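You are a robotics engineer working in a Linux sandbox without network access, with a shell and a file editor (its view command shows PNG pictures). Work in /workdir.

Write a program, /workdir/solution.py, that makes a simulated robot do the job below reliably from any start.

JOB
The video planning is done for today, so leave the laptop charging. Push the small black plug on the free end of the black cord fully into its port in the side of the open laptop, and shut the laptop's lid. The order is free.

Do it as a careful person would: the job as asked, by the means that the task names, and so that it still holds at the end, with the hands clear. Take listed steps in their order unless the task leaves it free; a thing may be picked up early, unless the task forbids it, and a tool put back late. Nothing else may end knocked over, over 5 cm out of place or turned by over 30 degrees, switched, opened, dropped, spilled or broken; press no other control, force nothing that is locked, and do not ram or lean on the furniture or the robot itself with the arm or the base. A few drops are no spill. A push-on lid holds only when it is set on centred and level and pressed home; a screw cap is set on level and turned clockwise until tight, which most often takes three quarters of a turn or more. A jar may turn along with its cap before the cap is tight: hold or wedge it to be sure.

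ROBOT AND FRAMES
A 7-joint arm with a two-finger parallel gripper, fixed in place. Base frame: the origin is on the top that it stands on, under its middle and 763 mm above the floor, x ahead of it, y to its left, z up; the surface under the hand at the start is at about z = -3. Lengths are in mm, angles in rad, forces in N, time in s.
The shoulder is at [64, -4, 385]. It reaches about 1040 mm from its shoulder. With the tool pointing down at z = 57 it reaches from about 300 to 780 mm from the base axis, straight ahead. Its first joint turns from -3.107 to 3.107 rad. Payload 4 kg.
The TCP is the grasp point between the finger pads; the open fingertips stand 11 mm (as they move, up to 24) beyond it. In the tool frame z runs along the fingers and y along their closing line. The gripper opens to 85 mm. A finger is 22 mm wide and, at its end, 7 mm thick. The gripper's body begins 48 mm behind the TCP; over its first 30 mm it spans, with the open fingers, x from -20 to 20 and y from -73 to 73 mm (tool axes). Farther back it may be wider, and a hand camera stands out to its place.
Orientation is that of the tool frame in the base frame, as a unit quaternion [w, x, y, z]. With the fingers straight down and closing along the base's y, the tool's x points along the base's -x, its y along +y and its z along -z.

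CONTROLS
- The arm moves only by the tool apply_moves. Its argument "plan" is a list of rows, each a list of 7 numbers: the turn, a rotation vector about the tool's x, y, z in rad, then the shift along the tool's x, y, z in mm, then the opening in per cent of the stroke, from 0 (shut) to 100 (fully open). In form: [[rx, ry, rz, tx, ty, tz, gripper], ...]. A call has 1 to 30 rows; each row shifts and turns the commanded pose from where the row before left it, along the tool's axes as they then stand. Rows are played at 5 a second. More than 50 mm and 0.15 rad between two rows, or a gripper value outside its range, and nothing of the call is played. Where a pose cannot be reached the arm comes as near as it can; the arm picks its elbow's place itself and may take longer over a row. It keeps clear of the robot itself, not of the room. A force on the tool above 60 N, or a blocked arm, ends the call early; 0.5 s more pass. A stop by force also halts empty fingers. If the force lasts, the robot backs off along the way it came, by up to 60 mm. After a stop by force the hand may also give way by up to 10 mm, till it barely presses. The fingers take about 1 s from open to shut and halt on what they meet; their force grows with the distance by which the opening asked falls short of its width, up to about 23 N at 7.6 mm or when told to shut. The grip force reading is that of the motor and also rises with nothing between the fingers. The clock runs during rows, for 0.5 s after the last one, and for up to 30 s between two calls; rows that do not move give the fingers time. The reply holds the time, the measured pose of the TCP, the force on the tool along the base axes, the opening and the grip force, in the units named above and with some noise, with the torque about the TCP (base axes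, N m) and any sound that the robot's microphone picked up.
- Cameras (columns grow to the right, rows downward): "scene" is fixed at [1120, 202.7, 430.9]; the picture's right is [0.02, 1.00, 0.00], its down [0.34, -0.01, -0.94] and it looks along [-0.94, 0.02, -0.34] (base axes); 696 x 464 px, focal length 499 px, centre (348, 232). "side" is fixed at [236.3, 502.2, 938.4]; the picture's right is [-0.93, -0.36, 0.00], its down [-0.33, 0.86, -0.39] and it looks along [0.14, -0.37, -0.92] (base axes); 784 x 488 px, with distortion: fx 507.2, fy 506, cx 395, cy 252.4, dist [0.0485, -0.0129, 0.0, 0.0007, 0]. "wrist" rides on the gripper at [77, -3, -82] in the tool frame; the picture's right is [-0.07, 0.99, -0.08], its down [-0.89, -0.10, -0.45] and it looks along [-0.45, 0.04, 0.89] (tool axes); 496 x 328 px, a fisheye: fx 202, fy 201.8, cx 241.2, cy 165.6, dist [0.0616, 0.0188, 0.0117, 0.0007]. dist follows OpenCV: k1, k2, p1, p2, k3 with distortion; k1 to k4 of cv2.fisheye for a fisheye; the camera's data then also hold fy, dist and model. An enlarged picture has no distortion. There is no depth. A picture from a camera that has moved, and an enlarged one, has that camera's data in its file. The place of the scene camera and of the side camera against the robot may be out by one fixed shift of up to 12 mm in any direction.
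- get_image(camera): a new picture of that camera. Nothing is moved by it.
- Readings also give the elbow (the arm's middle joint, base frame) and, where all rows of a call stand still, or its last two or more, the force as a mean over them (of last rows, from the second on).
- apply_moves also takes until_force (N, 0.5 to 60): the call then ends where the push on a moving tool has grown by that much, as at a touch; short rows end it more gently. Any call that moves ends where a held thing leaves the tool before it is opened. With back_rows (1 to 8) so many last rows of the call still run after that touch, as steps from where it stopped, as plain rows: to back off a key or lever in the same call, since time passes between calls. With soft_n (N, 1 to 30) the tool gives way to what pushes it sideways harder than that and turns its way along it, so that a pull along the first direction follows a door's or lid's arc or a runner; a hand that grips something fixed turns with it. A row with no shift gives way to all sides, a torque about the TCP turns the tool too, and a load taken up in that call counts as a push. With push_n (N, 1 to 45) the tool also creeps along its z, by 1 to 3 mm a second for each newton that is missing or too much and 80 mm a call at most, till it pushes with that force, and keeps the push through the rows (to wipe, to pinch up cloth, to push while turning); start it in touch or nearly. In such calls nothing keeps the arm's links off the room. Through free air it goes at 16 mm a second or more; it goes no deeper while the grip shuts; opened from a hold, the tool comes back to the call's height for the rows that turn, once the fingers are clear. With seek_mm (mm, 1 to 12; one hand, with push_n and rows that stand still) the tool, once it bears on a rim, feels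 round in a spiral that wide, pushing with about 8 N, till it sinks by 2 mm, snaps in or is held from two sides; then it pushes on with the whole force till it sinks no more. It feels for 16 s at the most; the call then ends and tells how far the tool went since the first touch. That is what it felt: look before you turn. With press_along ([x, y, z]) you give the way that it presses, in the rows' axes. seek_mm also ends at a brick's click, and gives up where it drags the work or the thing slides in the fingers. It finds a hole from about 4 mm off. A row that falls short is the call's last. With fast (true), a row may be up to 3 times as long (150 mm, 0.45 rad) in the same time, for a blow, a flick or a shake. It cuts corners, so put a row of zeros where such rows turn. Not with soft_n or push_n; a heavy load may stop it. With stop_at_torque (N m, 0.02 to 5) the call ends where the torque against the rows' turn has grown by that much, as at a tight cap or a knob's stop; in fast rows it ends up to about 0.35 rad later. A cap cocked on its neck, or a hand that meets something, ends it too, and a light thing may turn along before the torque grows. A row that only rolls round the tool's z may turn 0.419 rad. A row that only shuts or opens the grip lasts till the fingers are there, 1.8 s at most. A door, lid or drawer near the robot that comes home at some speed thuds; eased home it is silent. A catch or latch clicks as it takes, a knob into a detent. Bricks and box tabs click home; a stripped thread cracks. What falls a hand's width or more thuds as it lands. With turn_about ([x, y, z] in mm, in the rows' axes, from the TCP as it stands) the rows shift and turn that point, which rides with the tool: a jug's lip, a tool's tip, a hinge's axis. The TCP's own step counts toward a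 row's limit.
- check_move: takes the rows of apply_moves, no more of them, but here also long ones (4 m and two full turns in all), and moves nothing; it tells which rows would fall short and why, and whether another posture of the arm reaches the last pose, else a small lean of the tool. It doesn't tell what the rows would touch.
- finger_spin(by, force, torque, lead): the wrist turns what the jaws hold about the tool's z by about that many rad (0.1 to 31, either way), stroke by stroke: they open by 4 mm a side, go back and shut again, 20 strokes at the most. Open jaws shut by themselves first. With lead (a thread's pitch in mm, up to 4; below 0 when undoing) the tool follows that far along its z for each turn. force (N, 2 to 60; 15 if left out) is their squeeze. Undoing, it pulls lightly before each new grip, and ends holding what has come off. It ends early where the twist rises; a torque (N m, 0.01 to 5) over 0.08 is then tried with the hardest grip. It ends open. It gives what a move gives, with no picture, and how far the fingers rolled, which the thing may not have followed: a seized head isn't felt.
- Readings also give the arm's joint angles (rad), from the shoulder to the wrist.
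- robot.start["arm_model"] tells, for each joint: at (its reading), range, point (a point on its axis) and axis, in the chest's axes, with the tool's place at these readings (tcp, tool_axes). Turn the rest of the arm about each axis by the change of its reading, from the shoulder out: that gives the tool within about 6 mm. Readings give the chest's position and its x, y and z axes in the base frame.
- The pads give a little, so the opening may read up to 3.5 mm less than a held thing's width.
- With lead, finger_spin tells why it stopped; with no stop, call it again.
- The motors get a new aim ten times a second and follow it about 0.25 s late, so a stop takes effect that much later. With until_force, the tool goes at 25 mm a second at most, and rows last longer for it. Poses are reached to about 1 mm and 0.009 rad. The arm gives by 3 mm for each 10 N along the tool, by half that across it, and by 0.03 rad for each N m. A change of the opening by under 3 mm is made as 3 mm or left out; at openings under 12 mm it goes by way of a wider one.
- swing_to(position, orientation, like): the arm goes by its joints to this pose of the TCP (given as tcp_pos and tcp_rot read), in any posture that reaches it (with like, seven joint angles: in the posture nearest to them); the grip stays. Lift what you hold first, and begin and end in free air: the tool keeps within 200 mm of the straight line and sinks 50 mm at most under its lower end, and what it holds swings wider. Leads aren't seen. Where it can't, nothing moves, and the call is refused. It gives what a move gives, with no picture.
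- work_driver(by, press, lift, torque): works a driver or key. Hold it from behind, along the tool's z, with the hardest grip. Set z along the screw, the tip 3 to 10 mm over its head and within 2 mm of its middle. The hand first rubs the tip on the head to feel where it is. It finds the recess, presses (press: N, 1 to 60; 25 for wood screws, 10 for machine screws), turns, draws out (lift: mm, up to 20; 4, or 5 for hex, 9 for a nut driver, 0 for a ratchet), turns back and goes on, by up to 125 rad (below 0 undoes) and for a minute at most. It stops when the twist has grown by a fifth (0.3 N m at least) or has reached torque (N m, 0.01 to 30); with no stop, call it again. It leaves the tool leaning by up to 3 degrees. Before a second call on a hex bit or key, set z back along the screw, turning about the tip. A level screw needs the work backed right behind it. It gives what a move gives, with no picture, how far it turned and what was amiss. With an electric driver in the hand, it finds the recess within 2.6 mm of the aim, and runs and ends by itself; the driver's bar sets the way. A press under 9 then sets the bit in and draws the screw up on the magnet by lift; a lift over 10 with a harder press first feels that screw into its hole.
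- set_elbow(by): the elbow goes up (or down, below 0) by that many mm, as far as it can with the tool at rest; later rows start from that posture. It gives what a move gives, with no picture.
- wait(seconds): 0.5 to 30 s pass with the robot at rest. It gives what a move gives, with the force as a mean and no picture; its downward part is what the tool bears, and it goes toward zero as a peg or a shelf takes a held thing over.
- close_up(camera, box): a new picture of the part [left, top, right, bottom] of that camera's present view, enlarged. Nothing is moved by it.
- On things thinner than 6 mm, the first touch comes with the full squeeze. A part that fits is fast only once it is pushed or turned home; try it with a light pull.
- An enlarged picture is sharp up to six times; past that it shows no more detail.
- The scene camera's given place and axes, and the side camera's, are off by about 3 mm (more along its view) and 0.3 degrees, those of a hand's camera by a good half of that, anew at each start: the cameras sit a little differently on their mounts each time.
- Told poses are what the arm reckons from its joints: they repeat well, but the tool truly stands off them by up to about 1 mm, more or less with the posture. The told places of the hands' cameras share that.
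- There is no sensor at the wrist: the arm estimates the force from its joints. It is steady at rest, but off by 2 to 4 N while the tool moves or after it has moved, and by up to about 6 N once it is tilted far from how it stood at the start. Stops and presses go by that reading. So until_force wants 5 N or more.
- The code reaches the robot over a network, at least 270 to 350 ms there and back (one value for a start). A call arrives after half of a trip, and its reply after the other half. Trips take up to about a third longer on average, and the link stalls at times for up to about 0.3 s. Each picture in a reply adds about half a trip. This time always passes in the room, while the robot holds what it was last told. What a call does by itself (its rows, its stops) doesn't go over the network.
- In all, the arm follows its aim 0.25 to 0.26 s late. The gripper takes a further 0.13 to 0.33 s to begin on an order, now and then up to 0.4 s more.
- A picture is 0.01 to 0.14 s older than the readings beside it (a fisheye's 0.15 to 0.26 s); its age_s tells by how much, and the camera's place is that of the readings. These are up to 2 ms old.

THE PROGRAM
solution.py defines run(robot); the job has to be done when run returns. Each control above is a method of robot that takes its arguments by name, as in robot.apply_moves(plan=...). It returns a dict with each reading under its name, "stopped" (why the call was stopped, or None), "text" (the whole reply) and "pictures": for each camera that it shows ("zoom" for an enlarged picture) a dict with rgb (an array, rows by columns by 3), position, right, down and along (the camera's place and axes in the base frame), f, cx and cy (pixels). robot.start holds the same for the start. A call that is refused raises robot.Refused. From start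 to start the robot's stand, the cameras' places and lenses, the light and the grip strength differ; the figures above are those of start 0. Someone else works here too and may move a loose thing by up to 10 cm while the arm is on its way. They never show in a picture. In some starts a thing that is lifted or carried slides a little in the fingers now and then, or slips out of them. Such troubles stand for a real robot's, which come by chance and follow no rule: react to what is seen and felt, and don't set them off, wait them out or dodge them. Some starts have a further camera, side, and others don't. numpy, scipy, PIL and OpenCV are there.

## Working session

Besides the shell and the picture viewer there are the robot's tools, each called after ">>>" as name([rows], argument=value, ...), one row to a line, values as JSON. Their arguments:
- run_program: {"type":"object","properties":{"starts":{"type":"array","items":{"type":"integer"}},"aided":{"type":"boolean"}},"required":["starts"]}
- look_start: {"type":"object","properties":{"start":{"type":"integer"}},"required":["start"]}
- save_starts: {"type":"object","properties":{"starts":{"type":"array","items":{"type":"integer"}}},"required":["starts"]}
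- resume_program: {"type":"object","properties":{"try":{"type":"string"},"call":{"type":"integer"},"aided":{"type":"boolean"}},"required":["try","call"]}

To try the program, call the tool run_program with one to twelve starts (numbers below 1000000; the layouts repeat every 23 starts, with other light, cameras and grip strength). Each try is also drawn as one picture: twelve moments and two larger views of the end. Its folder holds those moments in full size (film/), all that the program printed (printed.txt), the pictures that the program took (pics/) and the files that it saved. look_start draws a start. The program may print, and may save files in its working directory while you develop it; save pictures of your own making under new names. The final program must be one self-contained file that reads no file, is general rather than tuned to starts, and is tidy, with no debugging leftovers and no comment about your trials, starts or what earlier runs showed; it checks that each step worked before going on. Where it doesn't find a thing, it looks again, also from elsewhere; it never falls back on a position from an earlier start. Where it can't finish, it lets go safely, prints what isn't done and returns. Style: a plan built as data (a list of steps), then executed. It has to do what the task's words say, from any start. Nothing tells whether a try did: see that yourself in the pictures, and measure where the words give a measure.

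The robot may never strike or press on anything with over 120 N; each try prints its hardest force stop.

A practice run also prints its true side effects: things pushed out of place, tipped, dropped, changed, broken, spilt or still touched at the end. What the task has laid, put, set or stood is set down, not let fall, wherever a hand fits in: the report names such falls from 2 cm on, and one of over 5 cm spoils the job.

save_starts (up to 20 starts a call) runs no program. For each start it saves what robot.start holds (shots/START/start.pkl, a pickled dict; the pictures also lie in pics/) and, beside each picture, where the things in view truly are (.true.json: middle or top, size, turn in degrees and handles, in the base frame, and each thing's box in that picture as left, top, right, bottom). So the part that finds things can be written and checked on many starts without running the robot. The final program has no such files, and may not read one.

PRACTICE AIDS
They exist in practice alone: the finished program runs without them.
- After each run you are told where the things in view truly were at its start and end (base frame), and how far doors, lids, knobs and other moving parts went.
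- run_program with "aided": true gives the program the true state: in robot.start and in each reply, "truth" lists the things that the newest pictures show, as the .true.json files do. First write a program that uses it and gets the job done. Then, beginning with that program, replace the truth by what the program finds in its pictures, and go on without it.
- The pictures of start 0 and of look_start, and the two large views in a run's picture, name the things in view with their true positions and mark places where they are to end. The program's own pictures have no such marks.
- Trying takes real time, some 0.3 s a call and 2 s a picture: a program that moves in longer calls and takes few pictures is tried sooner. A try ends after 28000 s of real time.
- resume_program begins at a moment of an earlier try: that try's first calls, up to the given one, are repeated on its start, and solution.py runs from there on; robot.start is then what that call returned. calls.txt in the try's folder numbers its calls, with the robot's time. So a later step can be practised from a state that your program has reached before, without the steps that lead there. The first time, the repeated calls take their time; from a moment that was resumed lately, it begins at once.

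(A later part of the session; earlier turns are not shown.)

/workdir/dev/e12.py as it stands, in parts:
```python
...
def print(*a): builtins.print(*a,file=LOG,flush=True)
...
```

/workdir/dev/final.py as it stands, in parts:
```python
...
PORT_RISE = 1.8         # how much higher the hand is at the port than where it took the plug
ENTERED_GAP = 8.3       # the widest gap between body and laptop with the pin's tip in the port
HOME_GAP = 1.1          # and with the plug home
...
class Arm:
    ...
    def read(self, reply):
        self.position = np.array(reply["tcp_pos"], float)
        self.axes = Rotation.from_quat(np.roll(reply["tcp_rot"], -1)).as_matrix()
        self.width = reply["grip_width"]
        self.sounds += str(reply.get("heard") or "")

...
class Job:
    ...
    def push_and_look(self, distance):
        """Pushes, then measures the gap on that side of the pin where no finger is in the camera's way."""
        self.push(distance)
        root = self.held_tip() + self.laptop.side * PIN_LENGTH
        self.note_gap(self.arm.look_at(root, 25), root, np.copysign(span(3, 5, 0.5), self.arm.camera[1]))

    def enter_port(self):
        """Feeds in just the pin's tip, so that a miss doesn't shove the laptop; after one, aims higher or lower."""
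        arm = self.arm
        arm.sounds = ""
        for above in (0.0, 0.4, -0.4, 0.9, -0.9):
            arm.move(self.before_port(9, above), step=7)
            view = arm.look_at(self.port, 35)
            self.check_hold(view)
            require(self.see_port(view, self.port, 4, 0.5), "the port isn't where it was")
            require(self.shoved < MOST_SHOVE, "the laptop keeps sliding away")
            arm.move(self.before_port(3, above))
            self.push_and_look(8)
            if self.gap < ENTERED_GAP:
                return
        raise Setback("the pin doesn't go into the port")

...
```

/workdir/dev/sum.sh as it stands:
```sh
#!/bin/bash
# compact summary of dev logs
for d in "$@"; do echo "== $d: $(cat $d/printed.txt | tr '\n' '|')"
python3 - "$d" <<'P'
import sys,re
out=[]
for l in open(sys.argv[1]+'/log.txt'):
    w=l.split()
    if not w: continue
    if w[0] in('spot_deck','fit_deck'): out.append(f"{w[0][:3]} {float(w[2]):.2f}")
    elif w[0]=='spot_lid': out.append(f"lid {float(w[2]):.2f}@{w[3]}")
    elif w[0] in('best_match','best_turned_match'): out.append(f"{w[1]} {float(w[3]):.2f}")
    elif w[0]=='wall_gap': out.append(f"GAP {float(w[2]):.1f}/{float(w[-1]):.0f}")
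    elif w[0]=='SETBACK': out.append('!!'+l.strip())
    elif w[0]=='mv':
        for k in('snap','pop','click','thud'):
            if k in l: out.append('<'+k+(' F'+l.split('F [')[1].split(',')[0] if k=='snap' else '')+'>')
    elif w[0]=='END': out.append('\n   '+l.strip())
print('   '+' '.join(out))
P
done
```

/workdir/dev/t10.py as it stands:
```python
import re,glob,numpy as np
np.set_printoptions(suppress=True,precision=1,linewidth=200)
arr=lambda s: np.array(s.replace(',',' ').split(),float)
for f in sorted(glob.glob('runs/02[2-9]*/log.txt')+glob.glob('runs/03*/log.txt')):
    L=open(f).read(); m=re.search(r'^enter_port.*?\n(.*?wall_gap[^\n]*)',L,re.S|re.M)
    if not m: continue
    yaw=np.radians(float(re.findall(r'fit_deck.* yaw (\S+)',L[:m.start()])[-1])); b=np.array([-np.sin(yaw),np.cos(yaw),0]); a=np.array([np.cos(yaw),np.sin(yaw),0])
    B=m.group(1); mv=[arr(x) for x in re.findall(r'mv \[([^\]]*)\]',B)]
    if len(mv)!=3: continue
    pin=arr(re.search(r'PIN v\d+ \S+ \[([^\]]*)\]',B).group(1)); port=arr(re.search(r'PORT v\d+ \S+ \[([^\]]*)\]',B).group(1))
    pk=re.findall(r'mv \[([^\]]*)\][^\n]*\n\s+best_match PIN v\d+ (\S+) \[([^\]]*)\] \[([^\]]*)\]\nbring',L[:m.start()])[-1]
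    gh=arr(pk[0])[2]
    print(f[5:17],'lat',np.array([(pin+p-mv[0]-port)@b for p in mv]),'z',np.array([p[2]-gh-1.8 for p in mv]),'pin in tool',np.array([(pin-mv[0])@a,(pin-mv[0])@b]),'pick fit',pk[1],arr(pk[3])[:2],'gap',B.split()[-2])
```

```bash
cd /workdir && cp dev/final.py solution.py; bash dev/sum.sh runs/034_* | grep -v END; python3 dev/t10.py | tail -12
```

```text
== runs/034_start312: The plug is home and the lid is shut.|
   spo 0.96 fit 1.00 PORT 0.97 PLUG 0.95 PLUG 0.97 PIN 0.96 PORT 0.98 PIN 0.96 PIN 0.95 PORT 0.90 GAP 6.6/1 <snap F4.3> GAP 0.0/5 BODY 0.98 GAP 0.7/2 spo 0.97 fit 1.00 lid 0.83@2.121 <click> BODY 0.98 GAP 0.6/2 
== runs/034_start313: The plug is home and the lid is shut.|
   spo 0.92 fit 1.00 PORT 0.97 PLUG 0.97 PLUG 0.98 PIN 0.95 PORT 0.97 PIN 0.95 PIN 0.97 PORT 0.98 GAP 7.0/1 <snap F12.2> GAP 0.0/2 BODY 0.98 GAP 0.6/2 spo 0.94 fit 1.00 lid 0.83@2.238 <click> BODY 0.98 GAP 0.4/1 
== runs/034_start314: The plug is home and the lid is shut.|
   spo 0.99 fit 1.00 PORT 0.95 PLUG 0.92 PLUG 0.97 PIN 0.95 PORT 0.96 PIN 0.97 PIN 0.98 PORT 0.91 GAP 7.4/1 <snap F13.1> GAP 0.0/2 BODY 0.96 GAP 0.8/-1 spo 0.99 fit 1.00 lid 0.78@2.173 <click> BODY 0.96 GAP 0.7/-2 
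== runs/034_start315: The plug is home and the lid is shut.|
   spo 0.89 fit 1.00 PORT 0.97 PLUG 0.78 PLUG 0.94 PIN 0.76 PORT 0.97 PIN 0.94 PIN 0.95 PORT 0.99 GAP 7.2/0 <snap F13.9> GAP 0.4/1 BODY 0.98 GAP 0.6/-0 spo 0.90 fit 1.00 lid 0.85@2.238 <click> BODY 0.98 GAP 0.6/-0 
== runs/034_start316: The plug is home and the lid is shut.|
   spo 0.98 fit 1.00 PORT 0.97 PLUG 0.98 PLUG 0.98 PIN 0.83 PORT 0.97 PIN 0.96 PIN 0.97 PORT 0.91 GAP 6.4/1 <snap F10.2> GAP 0.0/3 BODY 0.98 GAP 0.8/-1 spo 0.97 fit 1.00 lid 0.84@2.173 <click> BODY 0.98 GAP 0.8/-2 
== runs/034_start317: The plug is home and the lid is shut.|
   spo 0.98 fit 1.00 PORT 0.96 PLUG 0.96 PLUG 0.98 PIN 0.93 PORT 0.96 PIN 0.95 PIN 0.97 PORT 0.98 GAP 6.2/0 <snap F8.6> GAP 0.0/4 BODY 0.98 GAP 0.6/1 spo 0.98 fit 1.00 lid 0.84@2.247 <click> BODY 0.98 GAP 0.6/6 
== runs/034_start318: The plug is home and the lid is shut.|
   spo 0.95 fit 1.00 PORT 0.96 PLUG 0.82 PLUG 0.96 PIN 0.82 PORT 0.97 PIN 0.96 PIN 0.97 PORT 0.97 GAP 6.4/1 <snap F7.4> GAP 0.0/5 BODY 0.98 GAP 0.5/6 spo 0.94 fit 1.00 lid 0.83@2.234 <click> BODY 0.98 GAP 0.4/5 
== runs/034_start319: The plug is home and the lid is shut.|
   spo 0.97 fit 1.00 PORT 0.95 PLUG 0.96 PLUG 0.98 PIN 0.96 PORT 0.93 PIN 0.97 PIN 0.98 PORT 0.95 GAP 5.4/-0 <snap F8.3> GAP 0.0/6 BODY 0.98 GAP 0.4/4 spo 0.97 fit 1.00 lid 0.82@2.138 <click> BODY 0.98 GAP 0.4/4 
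== runs/034_start320: The plug is home and the lid is shut.|
   spo 0.97 fit 1.00 PORT 0.94 PLUG 0.85 PLUG 0.95 PIN 0.96 PORT 0.92 PIN 0.94 PIN 0.96 PORT 0.93 GAP 6.4/1 <snap F8.2> GAP 0.0/4 BODY 0.95 GAP 0.6/3 spo 0.98 fit 1.00 lid 0.81@2.068 <click> BODY 0.95 GAP 0.6/3 
== runs/034_start321: The plug is home and the lid is shut.|
   spo 0.99 fit 1.00 PORT 0.94 PLUG 0.96 PLUG 0.97 PIN 0.93 PORT 0.94 PIN 0.96 PIN 0.97 PORT 0.90 GAP 6.2/0 <snap F10.1> GAP 0.0/2 BODY 0.96 GAP 0.4/2 spo 0.97 fit 1.00 lid 0.85@2.182 <click> BODY 0.96 GAP 0.2/1 
== runs/034_start322: The plug is home and the lid is shut.|
   spo 1.00 fit 1.00 PORT 0.96 PLUG 0.80 PLUG 0.97 PIN 0.87 PORT 0.95 PIN 0.95 PIN 0.96 PORT 0.96 GAP 6.2/1 <snap F8.4> GAP 0.0/3 BODY 0.98 GAP 0.6/2 spo 1.00 fit 1.00 lid 0.83@2.238 <click> BODY 0.97 GAP 0.3/1 
== runs/034_start333: The plug is home and the lid is shut.|
   spo 0.99 fit 1.00 PORT 0.96 PLUG 0.95 PLUG 0.97 PIN 0.87 PORT 0.95 PIN 0.94 PIN 0.97 PORT 0.95 GAP 7.6/1 <snap F11.8> GAP 0.0/3 BODY 0.97 GAP 0.6/0 spo 0.99 fit 1.00 lid 0.84@2.129 <click> BODY 0.97 GAP 0.4/0 
034_start312 lat [0.8 0.1 0.2] z [-0.9  0.5 -0.4] pin in tool [-31.9   1.4] pick fit 0.958 [-3.7  1.9] gap 6.600
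034_start313 lat [ 0.3  0.5 -0.5] z [-0.2 -0.2 -0.3] pin in tool [-29.1   1.7] pick fit 0.951 [-1.3  1.4] gap 7.000
034_start314 lat [-1.3  0.5 -0.6] z [-0.3  0.4 -0.3] pin in tool [-32.4   0.6] pick fit 0.953 [-3.9  0.1] gap 7.400
034_start315 lat [-0.1  0.2 -0.1] z [-0.  -0.3  0.8] pin in tool [-29.4   0.4] pick fit 0.757 [-2.  -1.3] gap 7.200
034_start316 lat [ 0.4 -0.6 -0.3] z [-1.   0.3 -0.2] pin in tool [-31.6   0.3] pick fit 0.827 [-3.5 -2.3] gap 6.400
034_start317 lat [ 0.1  0.2 -0.8] z [-0.3 -0.1 -0.4] pin in tool [-31.8  -0.3] pick fit 0.925 [-3.1 -1.3] gap 6.200
034_start318 lat [-0.3  0.   0.1] z [-0.2 -0.  -0.4] pin in tool [-26.7  -1.5] pick fit 0.817 [ 2.5 -0.9] gap 6.400
034_start319 lat [ 0.8 -0.  -0.8] z [-0.2  0.2 -0.6] pin in tool [-30.4   0.6] pick fit 0.960 [-1.8  0.1] gap 5.400
034_start320 lat [0.5 0.4 0.2] z [-0.3 -0.3  0. ] pin in tool [-28.8   1.8] pick fit 0.958 [-0.8  2.9] gap 6.400
034_start321 lat [ 0.1 -0.3 -0.7] z [-0.5  0.2 -0.3] pin in tool [-28.7   2.1] pick fit 0.933 [-0.3  1.9] gap 6.200
034_start322 lat [-0.   0.6  0.1] z [-0.7  0.6 -0.5] pin in tool [-31.2   1.9] pick fit 0.874 [-2.9 -0.1] gap 6.200
034_start333 lat [ 0.1  0.2 -0.1] z [-0.6  0.2 -0.3] pin in tool [-31.    1.6] pick fit 0.874 [-3.5  0.2] gap 7.600
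```

```bash
cd /workdir; python3 - <<'E'
import re,glob,numpy as np
np.set_printoptions(suppress=True,precision=1,linewidth=200)
arr=lambda s: np.array(s.replace(',',' ').split(),float)
for f in sorted(glob.glob('runs/034*/log.txt')):
    L=open(f).read(); B=re.search(r'^enter_port.*?\n(.*?)make_sure',L,re.S|re.M).group(1)
    yaw=np.radians(float(re.findall(r'fit_deck.* yaw (\S+)',L)[0])); a=np.array([np.cos(yaw),np.sin(yaw),0])
    mv=np.array([arr(x) for x in re.findall(r'mv \[([^\]]*)\]',B)]); F=np.array([arr(x) for x in re.findall(r'F \[([^\]]*)\]',B)])
    pin=arr(re.search(r'PIN v\d+ \S+ \[([^\]]*)\]',B).group(1)); port=arr(re.search(r'PORT v\d+ \S+ \[([^\]]*)\]',B).group(1))
    print(f[14:17],'tip',(pin+mv-mv[0]-port)@a,'F',F@a,re.findall(r'wall_gap v\d+ (\S+ \S+)',B))
E
```

```text
312 tip [  9.6   3.6  -4.2 -15.2 -15.  -16.4] F [-0.9 -0.3 -0.2  4.3  0.8 -1.5] ['6.600 0.796', '0.000 4.986']
313 tip [  9.2   2.9  -4.1 -12.5 -12.3 -13.4] F [ 0.3  1.2  3.1 12.2  3.3  1.1] ['7.000 0.976', '0.000 2.065']
314 tip [  8.8   2.6  -3.4 -12.3 -11.8 -12.8] F [ 2.6  2.3  5.2 13.1  4.2  1.2] ['7.400 0.701', '0.000 1.698']
315 tip [  9.6   2.9  -3.4 -11.5 -11.2 -12.5] F [ 1.8  2.1  4.9 13.9  4.   2. ] ['7.200 0.123', '0.400 0.956']
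316 tip [  8.5   3.   -5.  -13.9 -13.7 -14.4] F [ 1.2  1.7  2.2 10.2  4.6  1.8] ['6.400 1.377', '0.000 3.495']
317 tip [  8.2   2.2  -4.8 -14.7 -14.5 -16.1] F [-1.2 -0.6  1.6  8.6  2.  -0.2] ['6.200 0.465', '0.000 3.883']
318 tip [  8.4   3.3  -4.5 -15.2 -15.  -16. ] F [1.1 0.9 2.1 7.4 2.7 0.3] ['6.400 0.867', '0.000 5.034']
319 tip [  8.5   2.1  -5.2 -16.7 -16.6 -16.7] F [1.4 1.2 3.6 8.2 7.  2.8] ['5.400 -0.179', '0.000 5.765']
320 tip [  9.5   3.4  -3.8 -14.2 -14.  -14.9] F [ 0.5 -0.6  1.3  8.2  1.2 -0.1] ['6.400 0.602', '0.000 4.370']
321 tip [  9.1   2.4  -4.6 -12.7 -12.5 -12.5] F [-0.5 -2.   2.8 10.3  4.7  0.5] ['6.200 0.457', '0.000 2.092']
322 tip [  8.7   2.7  -4.6 -13.7 -13.5 -14.6] F [ 1.1 -0.1  0.9  8.5  5.   1.1] ['6.200 0.783', '0.000 3.454']
333 tip [  8.6   3.8  -3.4 -12.5 -12.2 -13.2] F [-0.1  0.2  4.  12.3  2.2  0.9] ['7.600 1.350', '0.000 2.528']
```

```bash
cd /workdir && python3 - <<'E'
p='dev/final.py'; s=open(p).read()
def rep(a,b):
    global s
    assert s.count(a)==1,(s.count(a),a); s=s.replace(a,b)
rep('''        """Feeds in just the pin's tip, so that a miss doesn't shove the laptop; after one, aims higher or lower."""''',
'''        """Feeds in just the pin's tip, so that a miss doesn't shove the laptop.

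        If the tip stays out, the next stroke is a little firmer and aimed higher or lower.
        """''')
rep("for above in (0.0, 0.4, -0.4, 0.9, -0.9):","for above, stroke in ((0.0, 8), (0.4, 9), (-0.4, 10), (0.9, 10), (-0.9, 10)):")
rep("self.push_and_look(8)","self.push_and_look(stroke)")
rep("ENTERED_GAP = 8.3 ","ENTERED_GAP = 8.5 ")
open(p,'w').write(s)
import ast,re
t=ast.parse(s)
names=[n.name for n in ast.walk(t) if isinstance(n,(ast.FunctionDef,ast.ClassDef))]+[x.id for n in t.body if isinstance(n,ast.Assign) for x in ast.walk(n.targets[0]) if isinstance(x,ast.Name)]
print('used once:',[n for n in names if len(re.findall(r'\b'+n+r'\b',s))<2], 'longest line',max(map(len,s.splitlines())))
E
cp dev/final.py solution.py
```

```text
used once: ['run'] longest line 120
```

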